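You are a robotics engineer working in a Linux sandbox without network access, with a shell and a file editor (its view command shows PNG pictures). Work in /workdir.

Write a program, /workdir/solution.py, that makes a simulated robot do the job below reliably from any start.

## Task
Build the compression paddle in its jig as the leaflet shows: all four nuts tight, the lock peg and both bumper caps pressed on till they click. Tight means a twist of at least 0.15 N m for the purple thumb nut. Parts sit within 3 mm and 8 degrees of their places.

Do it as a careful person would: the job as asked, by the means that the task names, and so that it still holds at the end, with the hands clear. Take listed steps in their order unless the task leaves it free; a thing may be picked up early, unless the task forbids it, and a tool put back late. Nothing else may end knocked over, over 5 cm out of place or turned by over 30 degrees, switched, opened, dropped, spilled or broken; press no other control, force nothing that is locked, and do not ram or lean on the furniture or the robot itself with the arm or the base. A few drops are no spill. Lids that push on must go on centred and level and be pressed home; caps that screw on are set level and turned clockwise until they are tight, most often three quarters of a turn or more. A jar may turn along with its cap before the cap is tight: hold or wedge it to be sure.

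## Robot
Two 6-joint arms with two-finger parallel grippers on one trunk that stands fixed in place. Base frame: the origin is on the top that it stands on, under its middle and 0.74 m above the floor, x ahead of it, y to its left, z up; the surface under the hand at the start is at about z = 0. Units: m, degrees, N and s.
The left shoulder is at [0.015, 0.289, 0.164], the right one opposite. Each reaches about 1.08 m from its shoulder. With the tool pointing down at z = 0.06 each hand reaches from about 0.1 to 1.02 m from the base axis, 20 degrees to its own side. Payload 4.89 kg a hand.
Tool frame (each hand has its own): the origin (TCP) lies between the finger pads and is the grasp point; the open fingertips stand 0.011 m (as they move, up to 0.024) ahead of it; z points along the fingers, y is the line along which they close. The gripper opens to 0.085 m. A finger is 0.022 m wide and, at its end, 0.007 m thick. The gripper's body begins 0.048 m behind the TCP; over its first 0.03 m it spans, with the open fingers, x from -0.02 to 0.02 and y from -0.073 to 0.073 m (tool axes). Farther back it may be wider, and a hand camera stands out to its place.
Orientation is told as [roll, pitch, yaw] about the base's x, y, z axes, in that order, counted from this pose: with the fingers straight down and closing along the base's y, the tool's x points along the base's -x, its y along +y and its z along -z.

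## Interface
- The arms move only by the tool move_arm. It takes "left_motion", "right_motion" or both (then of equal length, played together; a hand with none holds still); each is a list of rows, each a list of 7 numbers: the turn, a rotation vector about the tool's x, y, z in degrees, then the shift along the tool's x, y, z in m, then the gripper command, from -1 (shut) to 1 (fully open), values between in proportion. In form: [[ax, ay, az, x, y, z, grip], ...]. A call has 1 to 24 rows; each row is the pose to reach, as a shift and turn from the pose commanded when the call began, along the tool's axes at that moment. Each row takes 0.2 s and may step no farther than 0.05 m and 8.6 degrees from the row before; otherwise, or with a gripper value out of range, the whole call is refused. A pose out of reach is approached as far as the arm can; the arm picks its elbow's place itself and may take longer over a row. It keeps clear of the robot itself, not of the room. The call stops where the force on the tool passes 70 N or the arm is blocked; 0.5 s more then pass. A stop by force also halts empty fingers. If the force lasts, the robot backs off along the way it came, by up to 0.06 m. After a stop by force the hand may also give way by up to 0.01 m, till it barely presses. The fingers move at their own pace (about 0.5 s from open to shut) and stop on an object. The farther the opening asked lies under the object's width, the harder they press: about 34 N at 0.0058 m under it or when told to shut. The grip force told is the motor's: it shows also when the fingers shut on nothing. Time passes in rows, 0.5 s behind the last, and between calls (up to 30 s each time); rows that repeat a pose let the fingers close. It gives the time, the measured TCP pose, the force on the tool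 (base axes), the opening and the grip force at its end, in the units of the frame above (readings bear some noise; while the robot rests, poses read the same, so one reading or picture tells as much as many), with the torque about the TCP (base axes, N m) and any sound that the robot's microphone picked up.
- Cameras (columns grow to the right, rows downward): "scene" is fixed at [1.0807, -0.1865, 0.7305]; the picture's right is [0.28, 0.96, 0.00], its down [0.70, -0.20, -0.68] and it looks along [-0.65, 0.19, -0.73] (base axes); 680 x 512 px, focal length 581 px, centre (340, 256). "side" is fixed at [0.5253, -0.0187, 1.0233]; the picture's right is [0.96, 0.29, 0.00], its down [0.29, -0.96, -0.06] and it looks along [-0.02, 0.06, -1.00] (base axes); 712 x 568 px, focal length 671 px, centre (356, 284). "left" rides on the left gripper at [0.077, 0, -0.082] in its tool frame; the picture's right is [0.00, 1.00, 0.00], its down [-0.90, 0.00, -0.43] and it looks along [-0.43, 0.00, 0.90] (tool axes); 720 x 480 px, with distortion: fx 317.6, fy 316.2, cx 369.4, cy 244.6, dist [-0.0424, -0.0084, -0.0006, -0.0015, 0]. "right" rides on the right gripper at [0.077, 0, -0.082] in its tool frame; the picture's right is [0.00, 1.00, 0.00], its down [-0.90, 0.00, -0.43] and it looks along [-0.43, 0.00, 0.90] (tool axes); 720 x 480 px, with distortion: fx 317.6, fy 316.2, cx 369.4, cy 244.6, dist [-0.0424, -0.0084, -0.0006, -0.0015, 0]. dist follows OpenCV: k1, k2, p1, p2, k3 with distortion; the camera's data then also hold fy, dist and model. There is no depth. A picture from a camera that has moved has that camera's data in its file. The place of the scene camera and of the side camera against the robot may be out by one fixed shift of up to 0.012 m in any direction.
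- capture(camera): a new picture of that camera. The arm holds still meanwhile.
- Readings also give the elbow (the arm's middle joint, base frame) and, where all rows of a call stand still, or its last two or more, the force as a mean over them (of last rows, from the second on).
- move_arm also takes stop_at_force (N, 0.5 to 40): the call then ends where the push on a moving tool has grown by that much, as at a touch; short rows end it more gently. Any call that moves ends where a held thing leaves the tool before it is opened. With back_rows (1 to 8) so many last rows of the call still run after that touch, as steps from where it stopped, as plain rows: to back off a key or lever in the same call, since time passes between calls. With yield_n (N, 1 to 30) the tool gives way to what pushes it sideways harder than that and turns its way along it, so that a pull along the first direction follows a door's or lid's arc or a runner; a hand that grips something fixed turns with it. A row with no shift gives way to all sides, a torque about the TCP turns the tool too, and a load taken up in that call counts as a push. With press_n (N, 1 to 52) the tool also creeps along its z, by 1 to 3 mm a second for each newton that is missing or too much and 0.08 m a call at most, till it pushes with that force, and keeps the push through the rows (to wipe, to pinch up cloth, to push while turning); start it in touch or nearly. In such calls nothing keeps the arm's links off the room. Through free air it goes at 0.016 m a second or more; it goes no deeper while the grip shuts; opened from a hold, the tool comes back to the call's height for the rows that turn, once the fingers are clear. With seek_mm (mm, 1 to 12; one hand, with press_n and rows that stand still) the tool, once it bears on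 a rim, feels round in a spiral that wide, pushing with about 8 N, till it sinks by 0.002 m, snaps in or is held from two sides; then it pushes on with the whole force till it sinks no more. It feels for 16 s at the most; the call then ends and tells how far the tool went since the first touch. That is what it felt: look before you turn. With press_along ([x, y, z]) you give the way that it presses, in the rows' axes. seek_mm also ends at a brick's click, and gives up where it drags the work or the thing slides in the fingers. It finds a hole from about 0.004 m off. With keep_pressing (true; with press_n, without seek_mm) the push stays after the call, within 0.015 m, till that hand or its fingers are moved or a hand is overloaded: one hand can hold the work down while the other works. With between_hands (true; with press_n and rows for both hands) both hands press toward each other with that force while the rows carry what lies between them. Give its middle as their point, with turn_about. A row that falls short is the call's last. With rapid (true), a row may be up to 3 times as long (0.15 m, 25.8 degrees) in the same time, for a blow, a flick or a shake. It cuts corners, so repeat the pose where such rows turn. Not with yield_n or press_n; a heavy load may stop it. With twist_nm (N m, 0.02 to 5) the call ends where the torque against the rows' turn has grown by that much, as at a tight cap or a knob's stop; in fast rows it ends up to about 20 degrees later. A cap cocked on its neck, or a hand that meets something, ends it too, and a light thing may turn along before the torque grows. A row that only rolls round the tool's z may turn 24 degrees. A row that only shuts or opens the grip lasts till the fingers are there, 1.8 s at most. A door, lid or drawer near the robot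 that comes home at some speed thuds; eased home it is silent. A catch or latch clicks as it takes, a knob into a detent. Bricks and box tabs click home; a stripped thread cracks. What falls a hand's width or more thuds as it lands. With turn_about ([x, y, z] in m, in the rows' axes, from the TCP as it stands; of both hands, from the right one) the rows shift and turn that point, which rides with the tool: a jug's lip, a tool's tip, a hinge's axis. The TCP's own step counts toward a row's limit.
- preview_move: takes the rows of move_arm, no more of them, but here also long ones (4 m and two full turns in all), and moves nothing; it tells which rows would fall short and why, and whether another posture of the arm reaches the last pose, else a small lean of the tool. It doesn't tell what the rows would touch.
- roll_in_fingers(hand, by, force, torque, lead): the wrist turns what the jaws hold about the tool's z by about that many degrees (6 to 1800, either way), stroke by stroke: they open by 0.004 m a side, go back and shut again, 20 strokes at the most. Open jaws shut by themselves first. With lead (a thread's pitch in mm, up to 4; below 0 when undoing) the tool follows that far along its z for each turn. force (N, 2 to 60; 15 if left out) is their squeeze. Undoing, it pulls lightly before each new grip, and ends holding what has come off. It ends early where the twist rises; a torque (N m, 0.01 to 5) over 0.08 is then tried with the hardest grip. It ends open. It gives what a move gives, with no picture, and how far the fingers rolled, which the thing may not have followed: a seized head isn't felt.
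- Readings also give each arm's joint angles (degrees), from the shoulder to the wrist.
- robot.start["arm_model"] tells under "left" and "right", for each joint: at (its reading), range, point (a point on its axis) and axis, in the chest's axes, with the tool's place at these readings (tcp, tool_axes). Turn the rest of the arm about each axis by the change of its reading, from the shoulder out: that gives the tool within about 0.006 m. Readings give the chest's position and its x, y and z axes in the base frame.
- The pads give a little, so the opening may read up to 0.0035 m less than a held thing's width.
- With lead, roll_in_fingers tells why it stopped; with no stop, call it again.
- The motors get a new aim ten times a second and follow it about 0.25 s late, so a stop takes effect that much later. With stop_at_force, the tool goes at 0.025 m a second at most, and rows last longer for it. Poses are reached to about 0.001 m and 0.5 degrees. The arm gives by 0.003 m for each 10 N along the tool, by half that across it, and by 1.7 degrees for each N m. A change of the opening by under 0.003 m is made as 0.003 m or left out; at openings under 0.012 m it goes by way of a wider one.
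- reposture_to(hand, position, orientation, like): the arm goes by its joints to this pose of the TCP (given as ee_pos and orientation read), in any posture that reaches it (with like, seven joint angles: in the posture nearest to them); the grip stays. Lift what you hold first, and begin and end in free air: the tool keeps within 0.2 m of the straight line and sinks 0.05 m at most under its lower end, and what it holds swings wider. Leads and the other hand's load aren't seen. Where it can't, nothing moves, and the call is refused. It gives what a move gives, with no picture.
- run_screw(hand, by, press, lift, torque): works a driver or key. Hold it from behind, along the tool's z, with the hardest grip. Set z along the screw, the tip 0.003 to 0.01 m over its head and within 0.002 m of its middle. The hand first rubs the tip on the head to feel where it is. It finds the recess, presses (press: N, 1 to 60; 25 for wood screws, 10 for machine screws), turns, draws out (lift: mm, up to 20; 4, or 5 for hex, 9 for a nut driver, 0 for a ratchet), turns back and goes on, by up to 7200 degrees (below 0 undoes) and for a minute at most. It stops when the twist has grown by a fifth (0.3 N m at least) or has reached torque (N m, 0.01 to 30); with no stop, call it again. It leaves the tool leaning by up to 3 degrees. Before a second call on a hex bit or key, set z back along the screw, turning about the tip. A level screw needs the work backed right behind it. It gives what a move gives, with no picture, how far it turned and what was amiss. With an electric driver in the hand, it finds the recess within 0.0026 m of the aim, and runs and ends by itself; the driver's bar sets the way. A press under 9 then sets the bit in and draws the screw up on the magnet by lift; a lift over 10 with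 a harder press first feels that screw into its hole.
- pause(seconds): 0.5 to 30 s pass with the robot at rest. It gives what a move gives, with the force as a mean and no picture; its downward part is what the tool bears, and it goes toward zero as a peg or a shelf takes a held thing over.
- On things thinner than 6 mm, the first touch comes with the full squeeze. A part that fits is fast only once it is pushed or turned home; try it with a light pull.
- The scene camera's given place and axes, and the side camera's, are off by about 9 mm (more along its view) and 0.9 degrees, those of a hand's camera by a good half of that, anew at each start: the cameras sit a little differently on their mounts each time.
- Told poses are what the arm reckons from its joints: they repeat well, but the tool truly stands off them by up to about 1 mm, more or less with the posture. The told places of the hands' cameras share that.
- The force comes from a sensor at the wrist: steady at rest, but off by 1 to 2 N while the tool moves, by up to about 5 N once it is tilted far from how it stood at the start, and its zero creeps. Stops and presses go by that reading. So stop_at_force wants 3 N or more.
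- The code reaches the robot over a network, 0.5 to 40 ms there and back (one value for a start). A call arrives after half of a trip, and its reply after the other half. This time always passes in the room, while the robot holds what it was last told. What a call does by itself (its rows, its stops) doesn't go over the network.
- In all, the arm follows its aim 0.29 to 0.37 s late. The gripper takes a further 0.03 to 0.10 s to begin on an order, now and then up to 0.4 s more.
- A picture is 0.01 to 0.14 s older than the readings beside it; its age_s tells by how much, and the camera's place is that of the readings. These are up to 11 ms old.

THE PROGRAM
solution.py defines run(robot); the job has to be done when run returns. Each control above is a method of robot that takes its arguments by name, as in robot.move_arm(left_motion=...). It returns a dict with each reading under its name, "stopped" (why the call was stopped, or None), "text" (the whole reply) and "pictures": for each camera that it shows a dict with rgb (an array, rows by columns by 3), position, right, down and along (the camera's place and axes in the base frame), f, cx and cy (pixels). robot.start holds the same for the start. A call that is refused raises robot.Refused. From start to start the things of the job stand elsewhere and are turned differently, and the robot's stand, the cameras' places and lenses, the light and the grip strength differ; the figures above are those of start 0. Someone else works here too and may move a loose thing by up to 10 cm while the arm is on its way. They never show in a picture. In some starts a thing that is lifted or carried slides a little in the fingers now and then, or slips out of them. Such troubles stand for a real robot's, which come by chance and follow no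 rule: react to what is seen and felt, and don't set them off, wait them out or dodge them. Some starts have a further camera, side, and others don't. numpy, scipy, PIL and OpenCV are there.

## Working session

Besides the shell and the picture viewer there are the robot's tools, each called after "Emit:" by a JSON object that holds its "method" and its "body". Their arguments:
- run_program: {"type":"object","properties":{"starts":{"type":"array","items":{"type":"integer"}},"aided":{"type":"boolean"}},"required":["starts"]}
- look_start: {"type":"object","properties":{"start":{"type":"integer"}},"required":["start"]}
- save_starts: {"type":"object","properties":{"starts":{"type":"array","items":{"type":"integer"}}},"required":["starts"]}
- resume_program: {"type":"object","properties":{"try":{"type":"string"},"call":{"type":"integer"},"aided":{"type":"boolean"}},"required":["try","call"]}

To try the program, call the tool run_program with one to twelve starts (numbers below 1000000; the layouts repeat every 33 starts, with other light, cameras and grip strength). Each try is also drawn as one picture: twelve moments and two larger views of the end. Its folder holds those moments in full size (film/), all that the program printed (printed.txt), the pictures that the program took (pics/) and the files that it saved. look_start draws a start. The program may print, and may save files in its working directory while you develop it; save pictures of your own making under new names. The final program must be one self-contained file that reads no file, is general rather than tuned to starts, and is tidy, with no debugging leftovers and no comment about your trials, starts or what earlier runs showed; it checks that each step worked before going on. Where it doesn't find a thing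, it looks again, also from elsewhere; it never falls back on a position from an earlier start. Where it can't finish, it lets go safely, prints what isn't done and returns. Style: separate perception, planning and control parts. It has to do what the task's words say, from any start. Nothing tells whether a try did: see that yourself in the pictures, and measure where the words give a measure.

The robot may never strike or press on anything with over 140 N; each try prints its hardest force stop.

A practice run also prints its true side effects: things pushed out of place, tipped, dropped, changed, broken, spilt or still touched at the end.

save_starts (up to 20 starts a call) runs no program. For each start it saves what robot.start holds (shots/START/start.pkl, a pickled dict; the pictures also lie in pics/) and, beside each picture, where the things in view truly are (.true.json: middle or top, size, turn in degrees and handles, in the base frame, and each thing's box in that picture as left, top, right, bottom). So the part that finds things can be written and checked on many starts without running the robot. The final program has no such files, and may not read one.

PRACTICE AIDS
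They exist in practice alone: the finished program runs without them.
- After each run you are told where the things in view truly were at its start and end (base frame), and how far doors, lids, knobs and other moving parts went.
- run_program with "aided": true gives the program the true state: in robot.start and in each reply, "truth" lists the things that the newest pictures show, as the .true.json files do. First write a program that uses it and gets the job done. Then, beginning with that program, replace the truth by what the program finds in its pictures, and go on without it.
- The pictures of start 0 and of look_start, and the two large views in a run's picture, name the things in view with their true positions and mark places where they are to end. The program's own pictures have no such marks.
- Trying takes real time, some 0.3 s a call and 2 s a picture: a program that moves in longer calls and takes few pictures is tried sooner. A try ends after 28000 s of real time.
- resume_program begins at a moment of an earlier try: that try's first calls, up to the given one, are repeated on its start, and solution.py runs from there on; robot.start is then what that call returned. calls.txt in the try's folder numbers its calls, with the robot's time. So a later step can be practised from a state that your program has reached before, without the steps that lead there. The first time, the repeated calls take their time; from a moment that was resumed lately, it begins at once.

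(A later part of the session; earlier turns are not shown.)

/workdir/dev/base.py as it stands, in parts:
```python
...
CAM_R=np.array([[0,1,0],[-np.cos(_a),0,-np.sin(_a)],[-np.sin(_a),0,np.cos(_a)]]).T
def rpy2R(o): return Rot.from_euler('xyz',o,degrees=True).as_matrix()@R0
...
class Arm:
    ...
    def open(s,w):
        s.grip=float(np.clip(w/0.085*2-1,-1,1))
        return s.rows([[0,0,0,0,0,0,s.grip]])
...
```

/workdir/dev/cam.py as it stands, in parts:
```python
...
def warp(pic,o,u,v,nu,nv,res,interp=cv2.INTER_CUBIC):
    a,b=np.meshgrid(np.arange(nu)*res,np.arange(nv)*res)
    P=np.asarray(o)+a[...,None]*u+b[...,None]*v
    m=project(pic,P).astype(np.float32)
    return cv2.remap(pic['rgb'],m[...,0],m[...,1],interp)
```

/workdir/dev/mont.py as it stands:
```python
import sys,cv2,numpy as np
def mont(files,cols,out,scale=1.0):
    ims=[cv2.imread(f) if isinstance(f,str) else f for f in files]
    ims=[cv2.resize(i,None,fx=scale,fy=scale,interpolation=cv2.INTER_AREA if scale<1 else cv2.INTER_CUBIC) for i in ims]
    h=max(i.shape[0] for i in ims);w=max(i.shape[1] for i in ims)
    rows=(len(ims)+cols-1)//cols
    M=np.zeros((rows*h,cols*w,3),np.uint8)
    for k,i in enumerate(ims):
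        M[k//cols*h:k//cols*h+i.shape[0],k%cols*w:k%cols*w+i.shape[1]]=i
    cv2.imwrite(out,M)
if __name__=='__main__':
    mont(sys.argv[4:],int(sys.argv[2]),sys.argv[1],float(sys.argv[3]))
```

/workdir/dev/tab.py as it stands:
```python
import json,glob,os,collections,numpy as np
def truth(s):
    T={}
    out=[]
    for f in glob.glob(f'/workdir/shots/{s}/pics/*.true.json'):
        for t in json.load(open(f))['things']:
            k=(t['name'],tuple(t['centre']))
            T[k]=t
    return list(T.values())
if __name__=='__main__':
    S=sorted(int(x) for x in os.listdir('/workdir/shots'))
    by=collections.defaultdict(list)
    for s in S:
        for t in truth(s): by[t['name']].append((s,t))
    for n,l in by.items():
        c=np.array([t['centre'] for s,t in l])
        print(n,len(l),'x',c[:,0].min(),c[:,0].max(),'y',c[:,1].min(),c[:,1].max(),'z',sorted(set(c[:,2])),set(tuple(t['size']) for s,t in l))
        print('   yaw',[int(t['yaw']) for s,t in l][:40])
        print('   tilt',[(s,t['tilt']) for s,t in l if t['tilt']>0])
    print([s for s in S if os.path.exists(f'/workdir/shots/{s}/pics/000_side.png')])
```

View /workdir/dev/m.png

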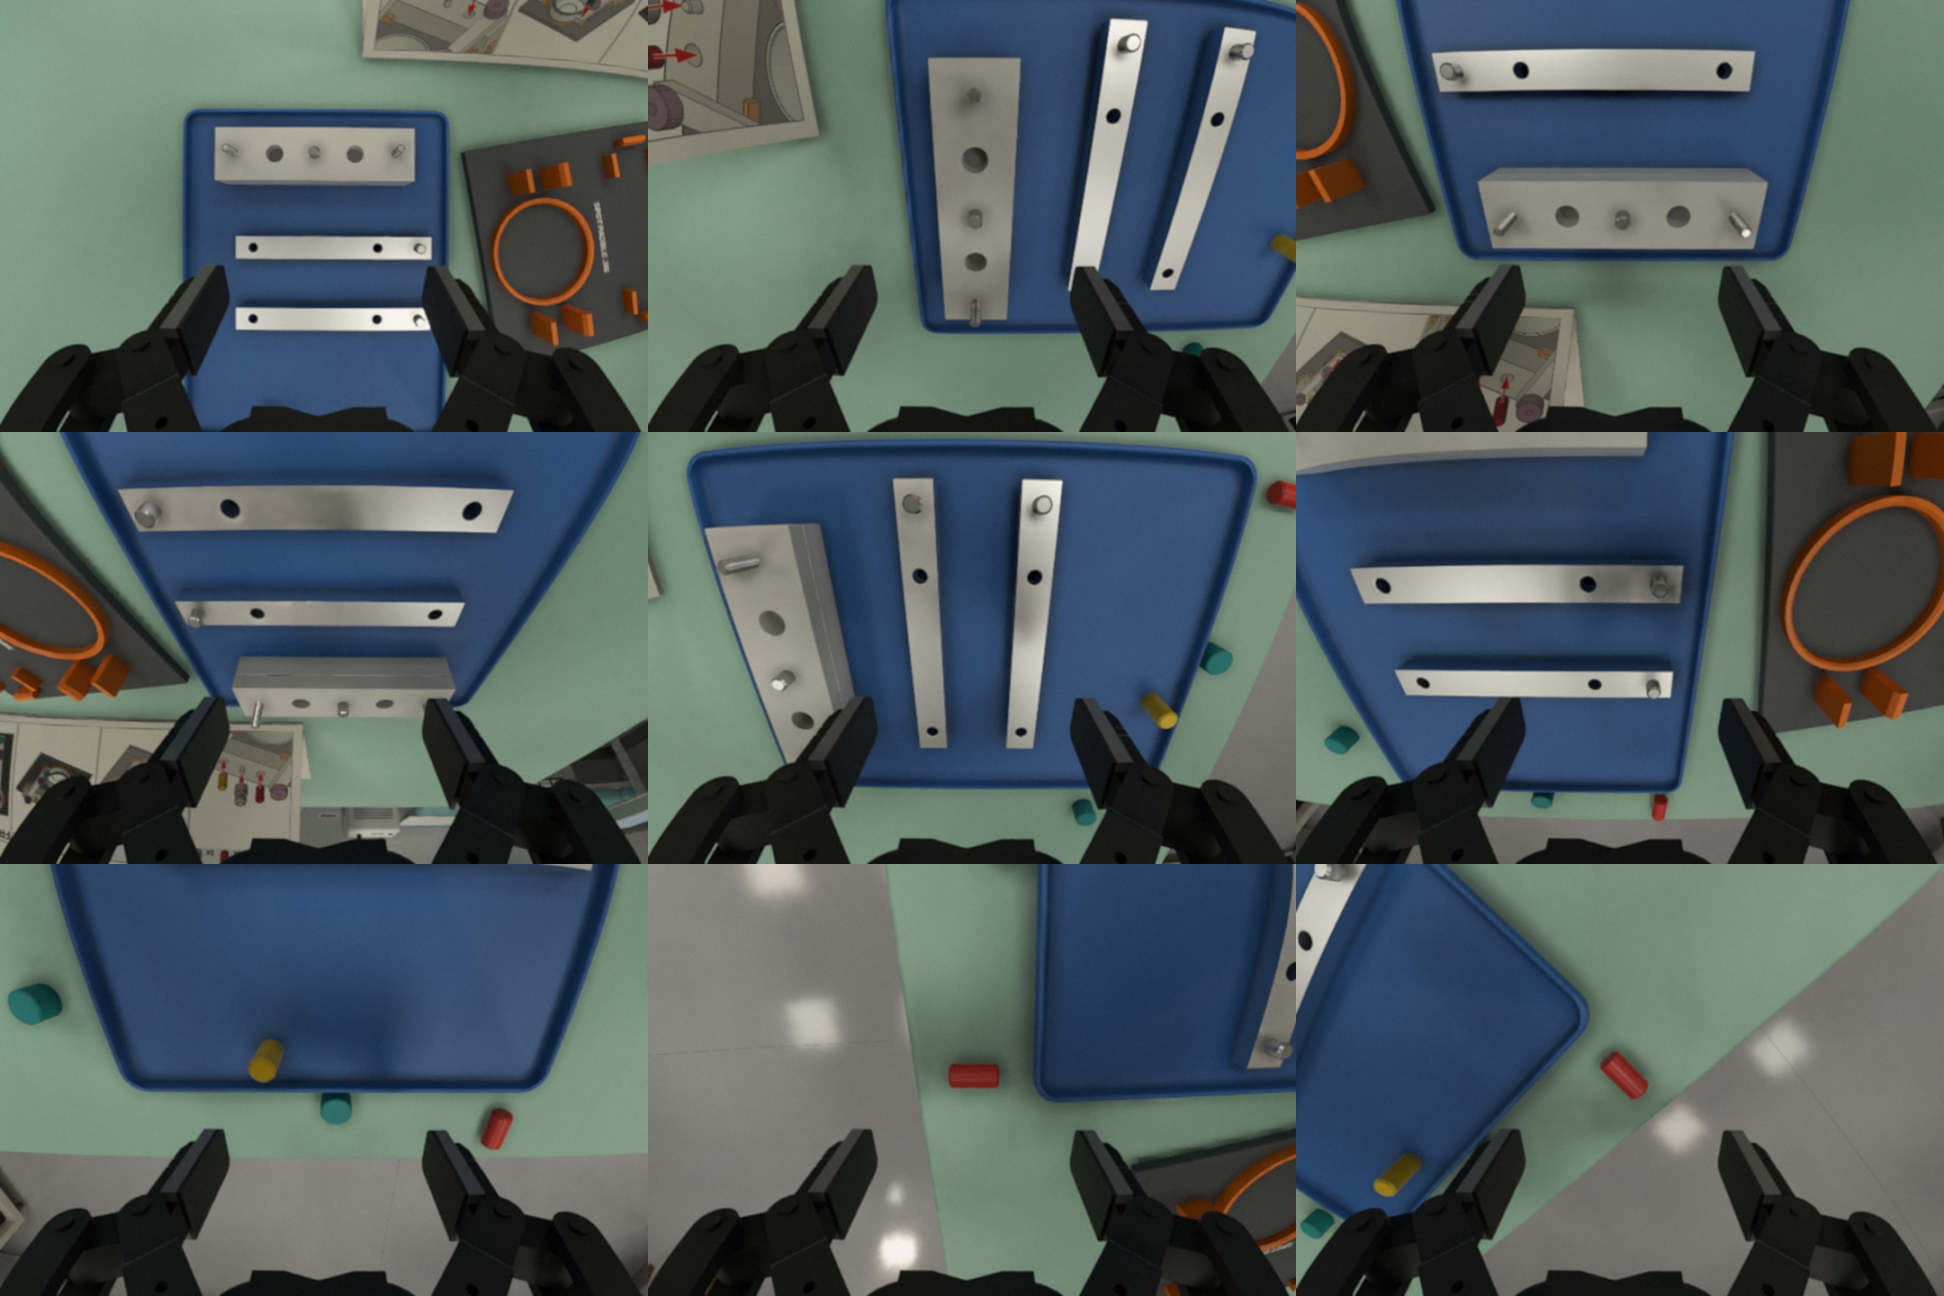

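View /workdir/dev/m2.png

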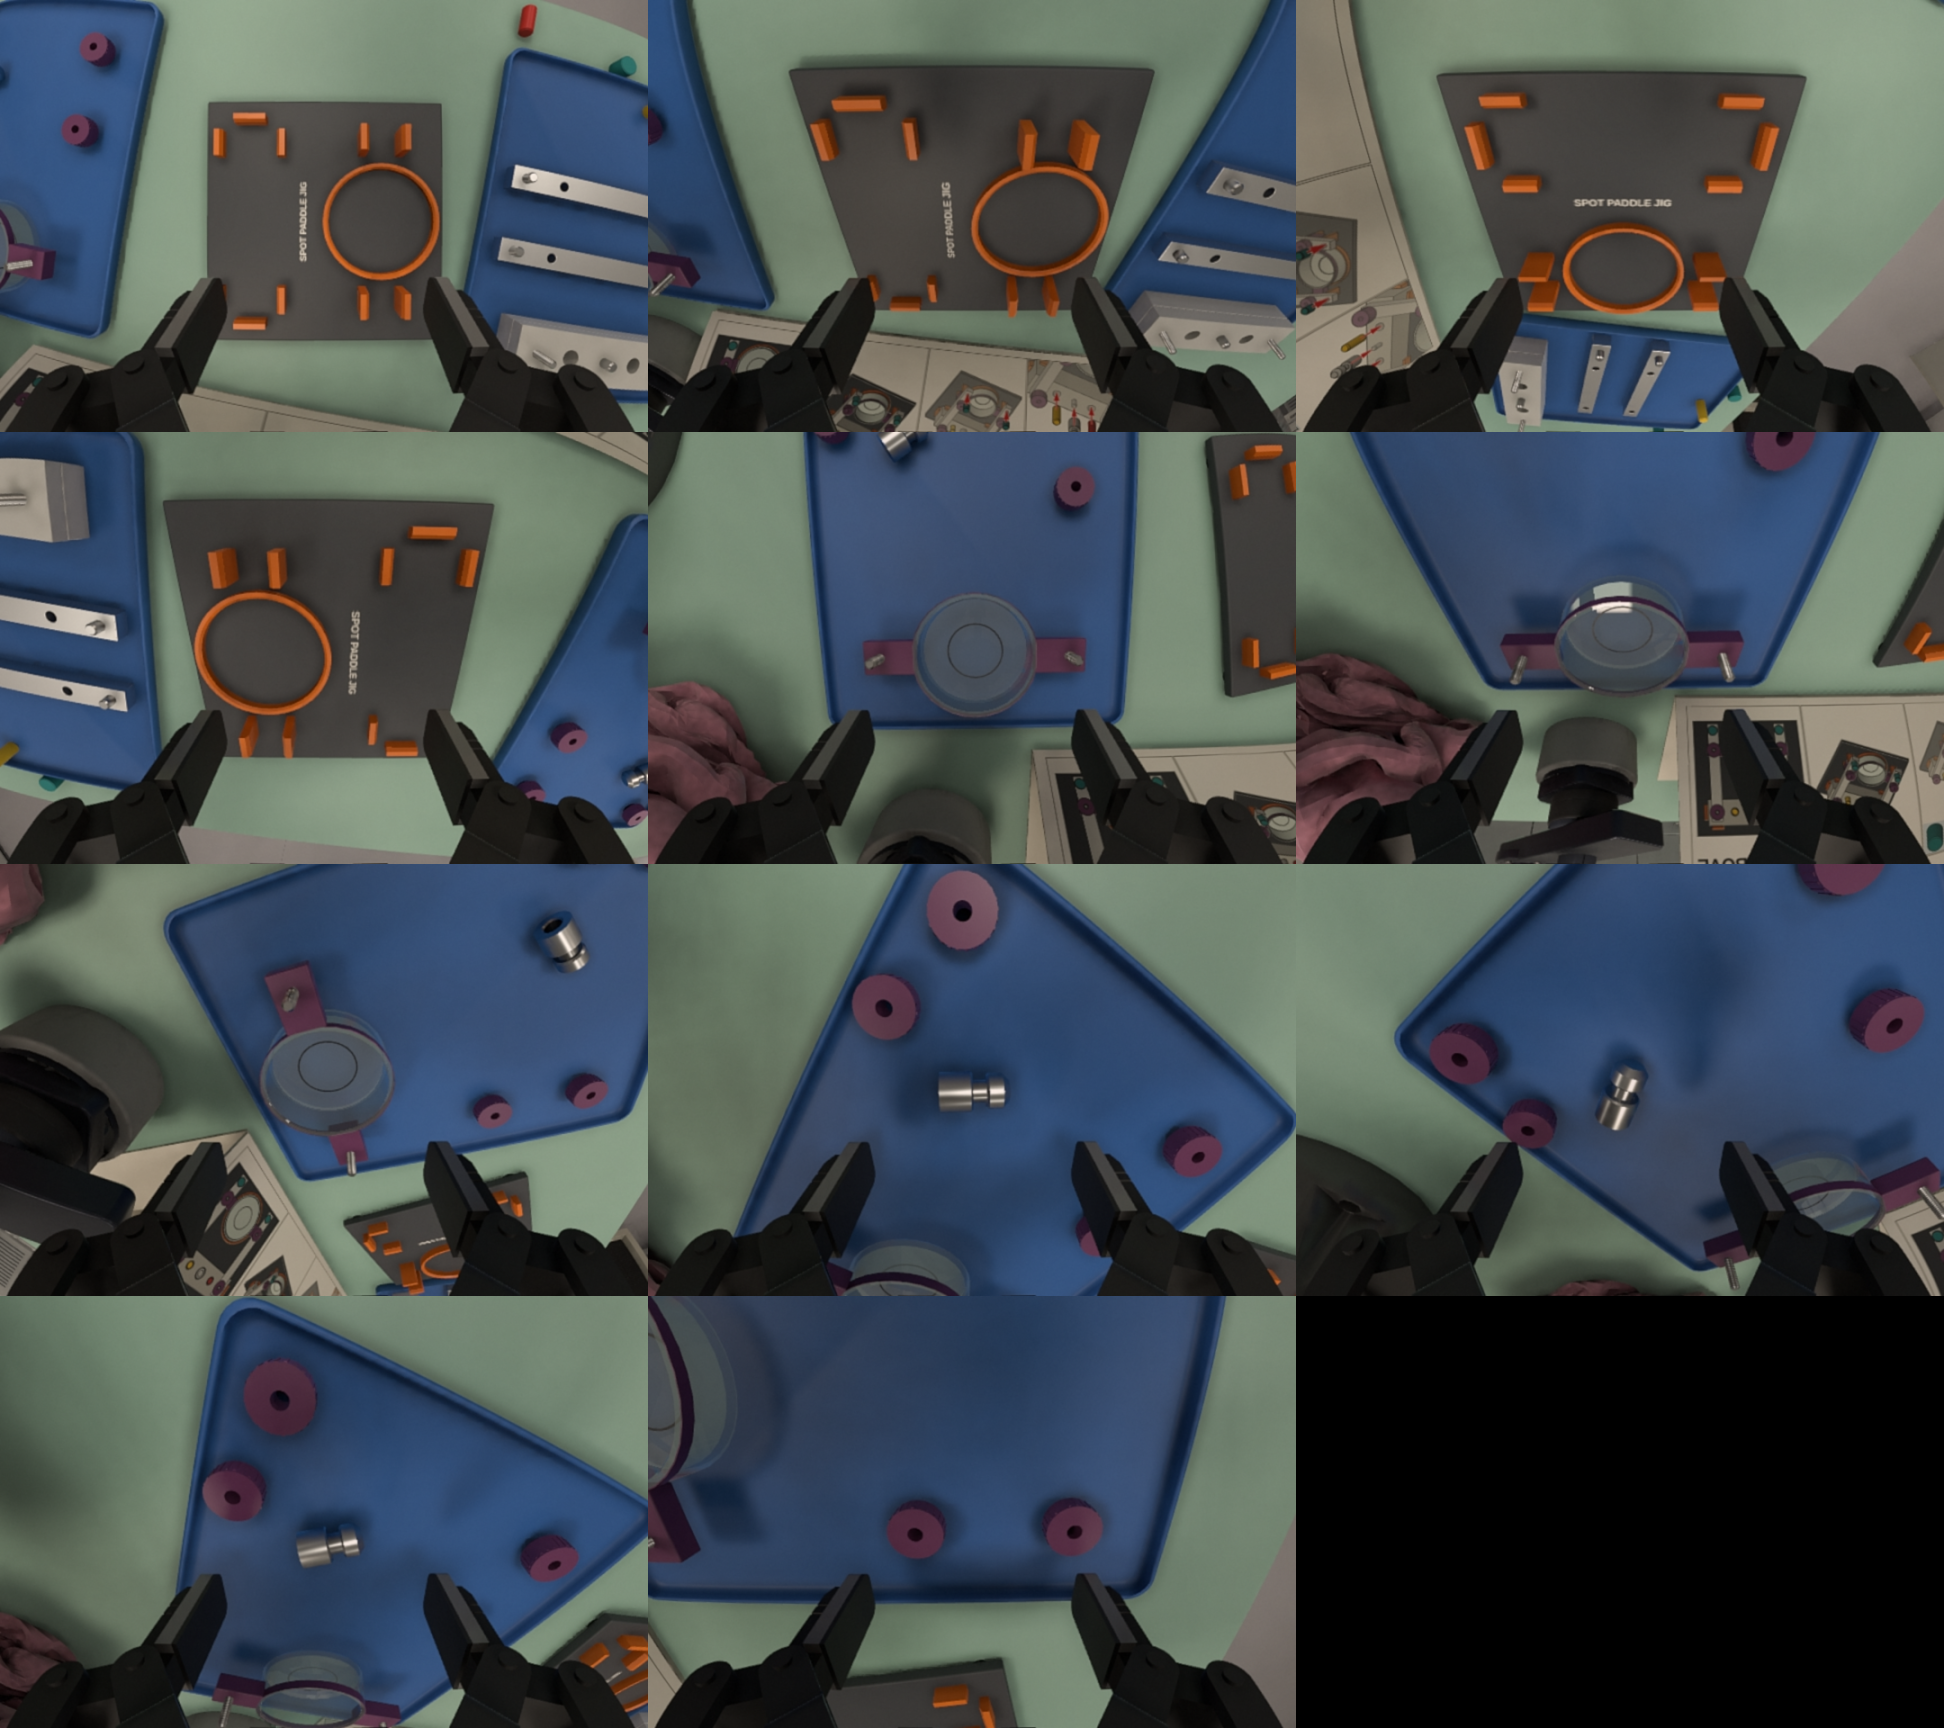

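```bash
cd /workdir
cat > dev/ortho.py <<'E'
from cam import *
def load(n,run='004_start0'): return pickle.load(open(f'/workdir/runs/{run}/{n}.pkl','rb'))
def ortho(pic,c,yaw,z,hx,hy,res,grid=0.01,gain=1.0):
    y=np.radians(yaw); u=np.array([np.cos(y),np.sin(y),0]); v=np.array([-np.sin(y),np.cos(y),0])
    o=np.array([c[0],c[1],z])-u*hx+v*hy
    im=warp(pic,o,u,-v,int(2*hx/res),int(2*hy/res),res)[...,::-1]
    im=np.clip(im*gain,0,255).astype(np.uint8).copy()
    if grid:
        for a in np.arange(-20,21)*grid:
            for b in np.arange(-20,21)*grid:
                if abs(a)<=hx and abs(b)<=hy:
                    cv2.circle(im,(int(round((a+hx)/res)),int(round((hy-b)/res))),2 if a==0 or b==0 else 1,(0,255,255) if a==0 or b==0 else (0,255,0),-1)
    return im
E
cd dev; python3 - <<'E'
from ortho import *; from mont import mont
a=ortho(load('jig0')[0],(0.387,-0.049),56,0.01,0.11,0.11,0.00025,gain=1.5)
b=ortho(load('jig3')[0],(0.387,-0.049),56,0.01,0.11,0.11,0.00025,gain=1.5)
mont([a,b],2,'m.png')
E
```

```text
(no output)
```

View /workdir/dev/m.png

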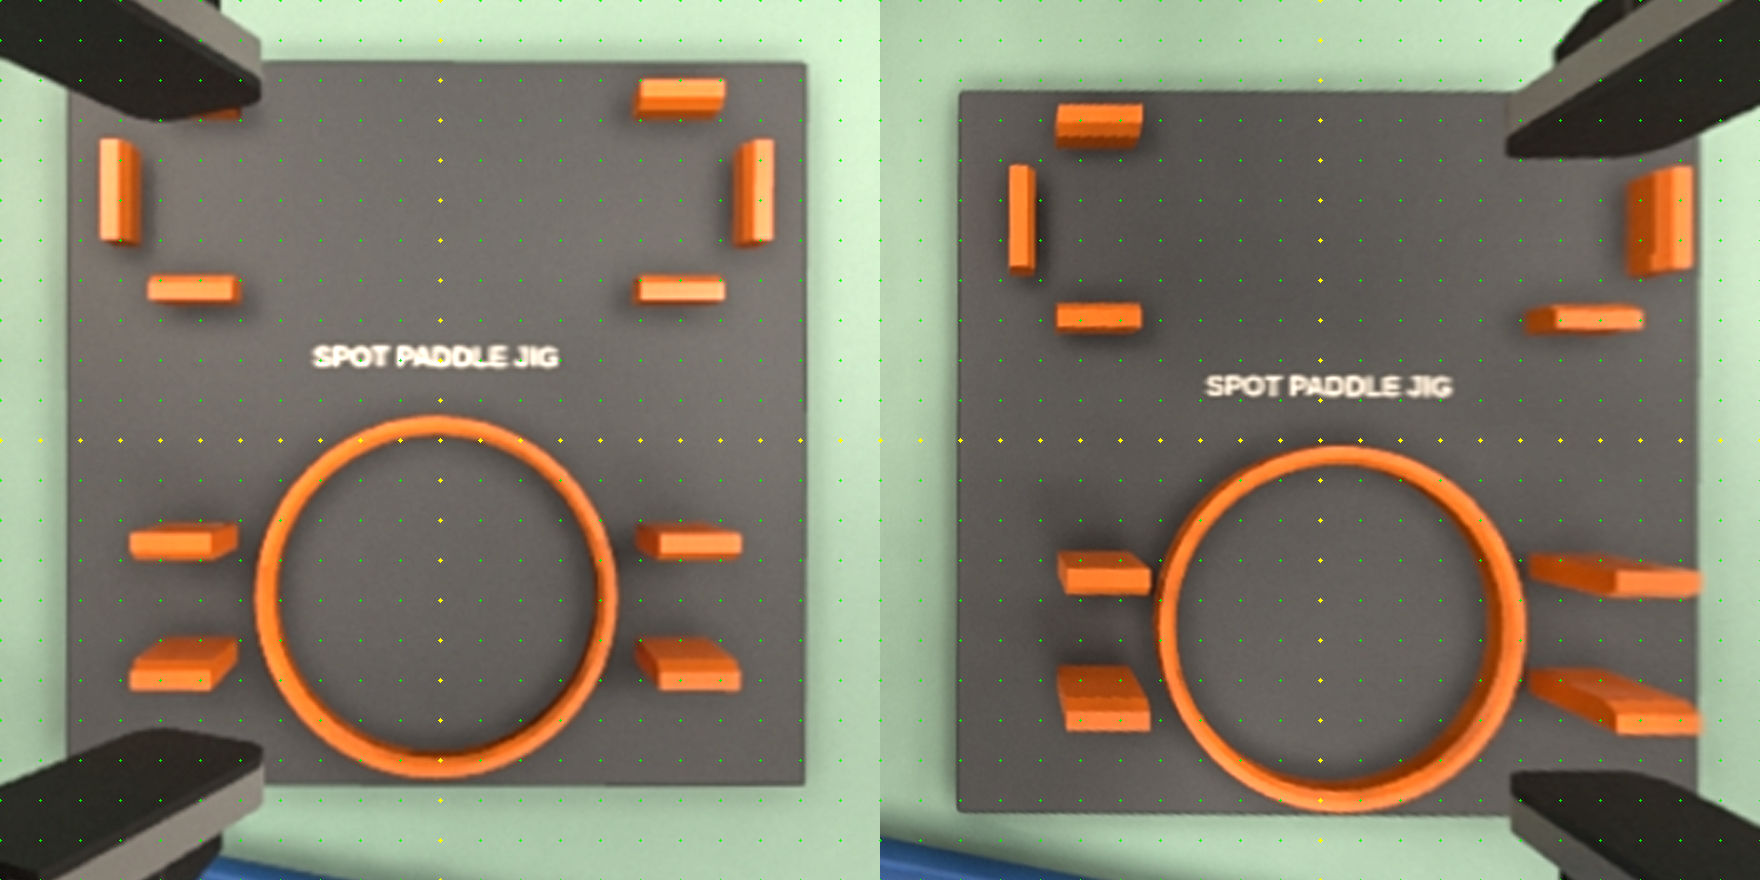

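```bash
cd /workdir/dev; python3 - <<'E'
from ortho import *; from base import *
np.set_printoptions(precision=2,suppress=True,linewidth=200)
for n in 'tray0 blk0 blk1 blk2 arm0 arm1 small0 small1 small2 jig0 jig1 jig2 jig3 cup0 cup1 cup2 peg0 peg1 peg2 nut0'.split():
    pic,p,R,_=load(n)
    C=np.c_[pic['right'],pic['down'],pic['along']]
    print(n,R.T@(pic['position']-p)*1000,Rot.from_matrix(CAM_R.T@R.T@C).as_rotvec(degrees=True),pic['age_s'])
for s in range(8):
    d=pickle.load(open(f'/workdir/shots/{s}/start.pkl','rb'))
    for k in('left','right'):
        pic=d['pictures'][k]; p=np.array(d[k+'_ee_pos']); R=rpy2R(d[k+'_orientation'])
        C=np.c_[pic['right'],pic['down'],pic['along']]
        print(s,k,R.T@(pic['position']-p)*1000,Rot.from_matrix(CAM_R.T@R.T@C).as_rotvec(degrees=True),pic['dist'],pic['cx'],pic['cy'],pic['fy'])
E
python3 - <<'E'
import sys; sys.path.insert(0,'/workdir/dev')
import cv2; from mont import mont
ims=[]
for s in range(12):
    for k in ('left','right'):
        im=cv2.imread(f'/workdir/shots/{s}/pics/000_{k}.png'); ims.append(im)
mont(ims,5,'/workdir/dev/m.png',0.5)
E
```

```text
tray0 [ 78.39   0.76 -81.29] [-0.13  0.05 -0.  ] 0.116
blk0 [ 77.29  -1.2  -82.23] [0.11 0.11 0.04] 0.107
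blk1 [ 75.88  -0.63 -82.3 ] [ 0.13 -0.06 -0.04] 0.122
blk2 [ 75.52  -0.78 -81.72] [ 0.09 -0.03 -0.04] 0.111
arm0 [ 77.23  -1.29 -82.17] [0.14 0.13 0.05] 0.126
arm1 [ 77.87   0.5  -82.02] [-0.11  0.1   0.05] 0.117
small0 [ 77.98   0.78 -82.28] [-0.1   0.01  0.06] 0.116
small1 [ 76.54   1.13 -81.87] [-0.05 -0.13 -0.01] 0.098
small2 [ 77.91  -0.33 -82.06] [0.02 0.11 0.04] 0.119
jig0 [ 76.73   0.5  -80.45] [ 0.18 -0.1  -0.05] 0.099
jig1 [ 77.2    0.   -80.72] [ 0.19 -0.03 -0.04] 0.097
jig2 [ 76.9   -0.06 -80.44] [0.05 0.13 0.06] 0.122
jig3 [ 76.64  -0.57 -80.5 ] [-0.08  0.01  0.02] 0.113
cup0 [ 76.67   0.3  -80.47] [ 0.13 -0.03  0.01] 0.113
cup1 [ 77.42   0.25 -80.64] [ 0.07 -0.05 -0.04] 0.101
cup2 [ 76.94   0.37 -80.3 ] [0.07 0.08 0.01] 0.128
peg0 [ 76.81  -0.08 -80.89] [ 0.19 -0.02 -0.02] 0.115
peg1 [ 77.14  -0.01 -80.57] [ 0.06 -0.1  -0.1 ] 0.099
peg2 [ 76.99   0.38 -80.76] [ 0.19 -0.03 -0.05] 0.118
nut0 [ 76.58   0.07 -80.34] [0.09 0.12 0.03] 0.102
0 left [ 76.7  -0.1 -80.7] [0.01 0.13 0.09] [-0.04 -0.01 -0.   -0.    0.  ] 369.4 244.6 316.2
0 right [ 78.   -0.4 -81.9] [-0.    0.13  0.06] [-0.04 -0.01 -0.   -0.    0.  ] 369.4 244.6 316.2
1 left [ 77.24   0.   -80.57] [-0.02 -0.02  0.1 ] [-0.04 -0.01 -0.   -0.    0.  ] 369.4 244.6 316.2
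1 right [ 76.71   1.34 -81.62] [-0.05 -0.08  0.05] [-0.04 -0.01 -0.   -0.    0.  ] 369.4 244.6 316.2
2 left [ 76.8    0.27 -81.1 ] [ 0.1   0.02 -0.1 ] [-0.04 -0.01 -0.   -0.    0.  ] 369.4 244.6 316.2
2 right [ 77.44  -0.91 -81.86] [ 0.    0.07 -0.07] [-0.04 -0.01 -0.   -0.    0.  ] 369.4 244.6 316.2
3 left [ 76.6  -0.1 -80.4] [-0.04  0.02 -0.07] [-0.04 -0.01 -0.   -0.    0.  ] 369.4 244.6 316.2
3 right [ 77.71  -0.41 -82.27] [ 0.02  0.01 -0.06] [-0.04 -0.01 -0.   -0.    0.  ] 369.4 244.6 316.2
4 left [ 76.9  -0.2 -80.9] [ 0.03  0.02 -0.02] [-0.04 -0.01 -0.   -0.    0.  ] 369.4 244.6 316.2
4 right [ 77.8  -0.5 -81.6] [-0.03  0.02 -0.03] [-0.04 -0.01 -0.   -0.    0.  ] 369.4 244.6 316.2
5 left [ 77.1    0.04 -80.9 ] [-0.03 -0.14 -0.08] [-0.04 -0.01 -0.   -0.    0.  ] 369.4 244.6 316.2
5 right [ 75.94  -0.47 -81.87] [-0.09 -0.13 -0.01] [-0.04 -0.01 -0.   -0.    0.  ] 369.4 244.6 316.2
6 left [ 77.14  -0.14 -80.37] [-0.    0.01 -0.04] [-0.04 -0.01 -0.   -0.    0.  ] 369.4 244.6 316.2
6 right [ 76.69   0.74 -82.13] [0.01 0.02 0.01] [-0.04 -0.01 -0.   -0.    0.  ] 369.4 244.6 316.2
7 left [ 76.9   0.3 -80.7] [ 0.02  0.02 -0.07] [-0.04 -0.01 -0.   -0.    0.  ] 369.4 244.6 316.2
7 right [ 76.5  -1.2 -81.9] [ 0.01  0.04 -0.09] [-0.04 -0.01 -0.   -0.    0.  ] 369.4 244.6 316.2
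```

View /workdir/dev/m.png

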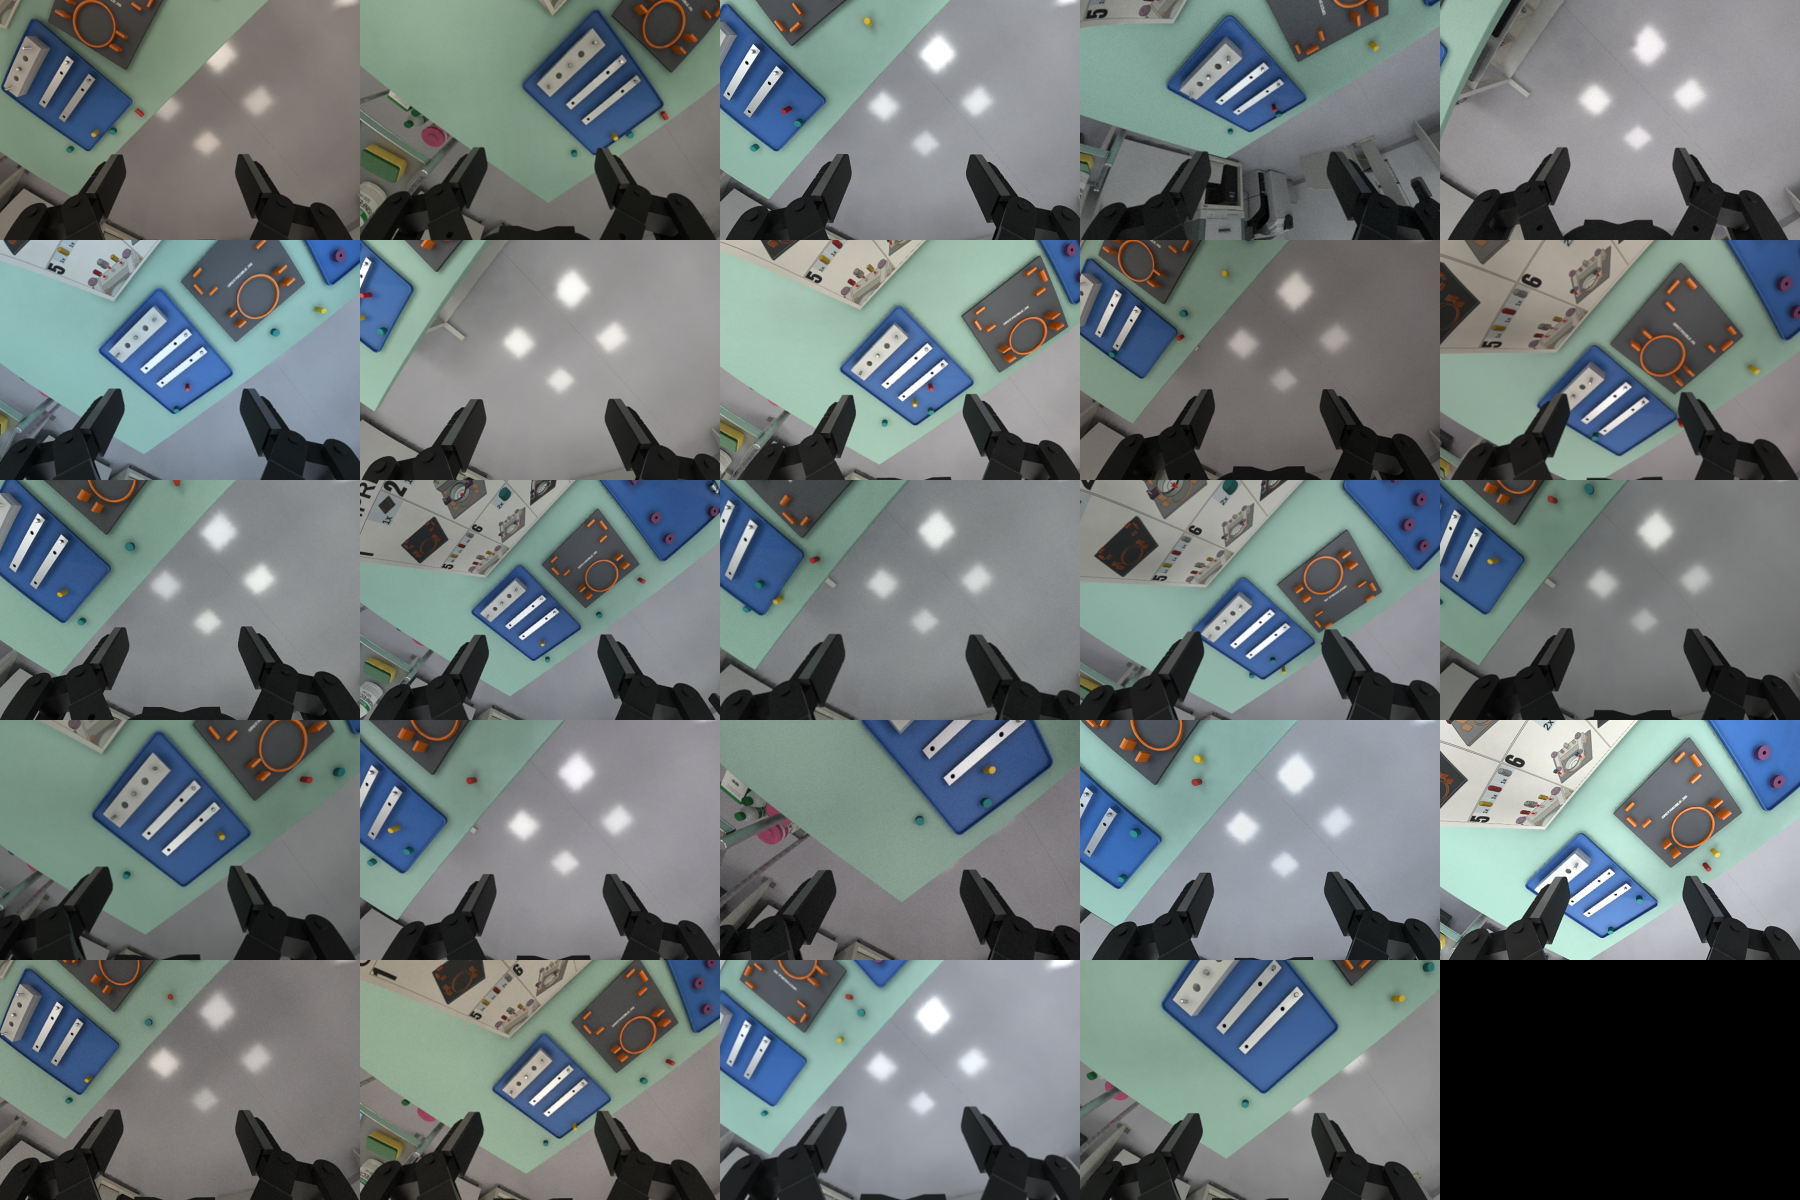

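```bash
cd /workdir/dev; python3 - <<'E'
from ortho import *; from mont import mont
def crop(n,x,y,w=110,h=80,k=5,g=1.4):
    im=load(n)[0]['rgb'][y-h//2:y+h//2,x-w//2:x+w//2,::-1]
    return cv2.resize(np.clip(im*g,0,255).astype(np.uint8),None,fx=k,fy=k,interpolation=cv2.INTER_NEAREST)
mont([crop('peg0',362,252),crop('cup2',625,85),crop('peg2',366,275),crop('jig2',225,130),crop('blk0',363,210),crop('blk1',480,235),crop('cup1',480,245),crop('arm0',440,90),crop('small0',330,240)],3,'m.png')
im=load('jig2')[0]['rgb']
print(im[100:124,228].T)
print(im[111,195:212].T)
E
```

```text
[[ 56  59  69  87 101 106 118 152 185 197 198 199 198 199 200 201 194 174
  153 130  93  67  60  59]
 [ 52  50  50  54  57  54  55  77  98 102 100 101 101 101 102 103  98  83
   73  69  56  50  54  56]
 [ 48  45  40  36  32  23  20  34  47  47  44  44  44  43  45  47  43  31
   26  34  37  42  49  52]]
[[ 71  70  69  69  68  69  71  82 122 172 191 195 195 193 193 194 194]
 [ 68  67  65  65  65  65  62  59  75 100 103 102 100  99  98  99  99]
 [ 64  63  62  61  60  60  56  48  51  61  54  49  48  46  46  46  47]]
```

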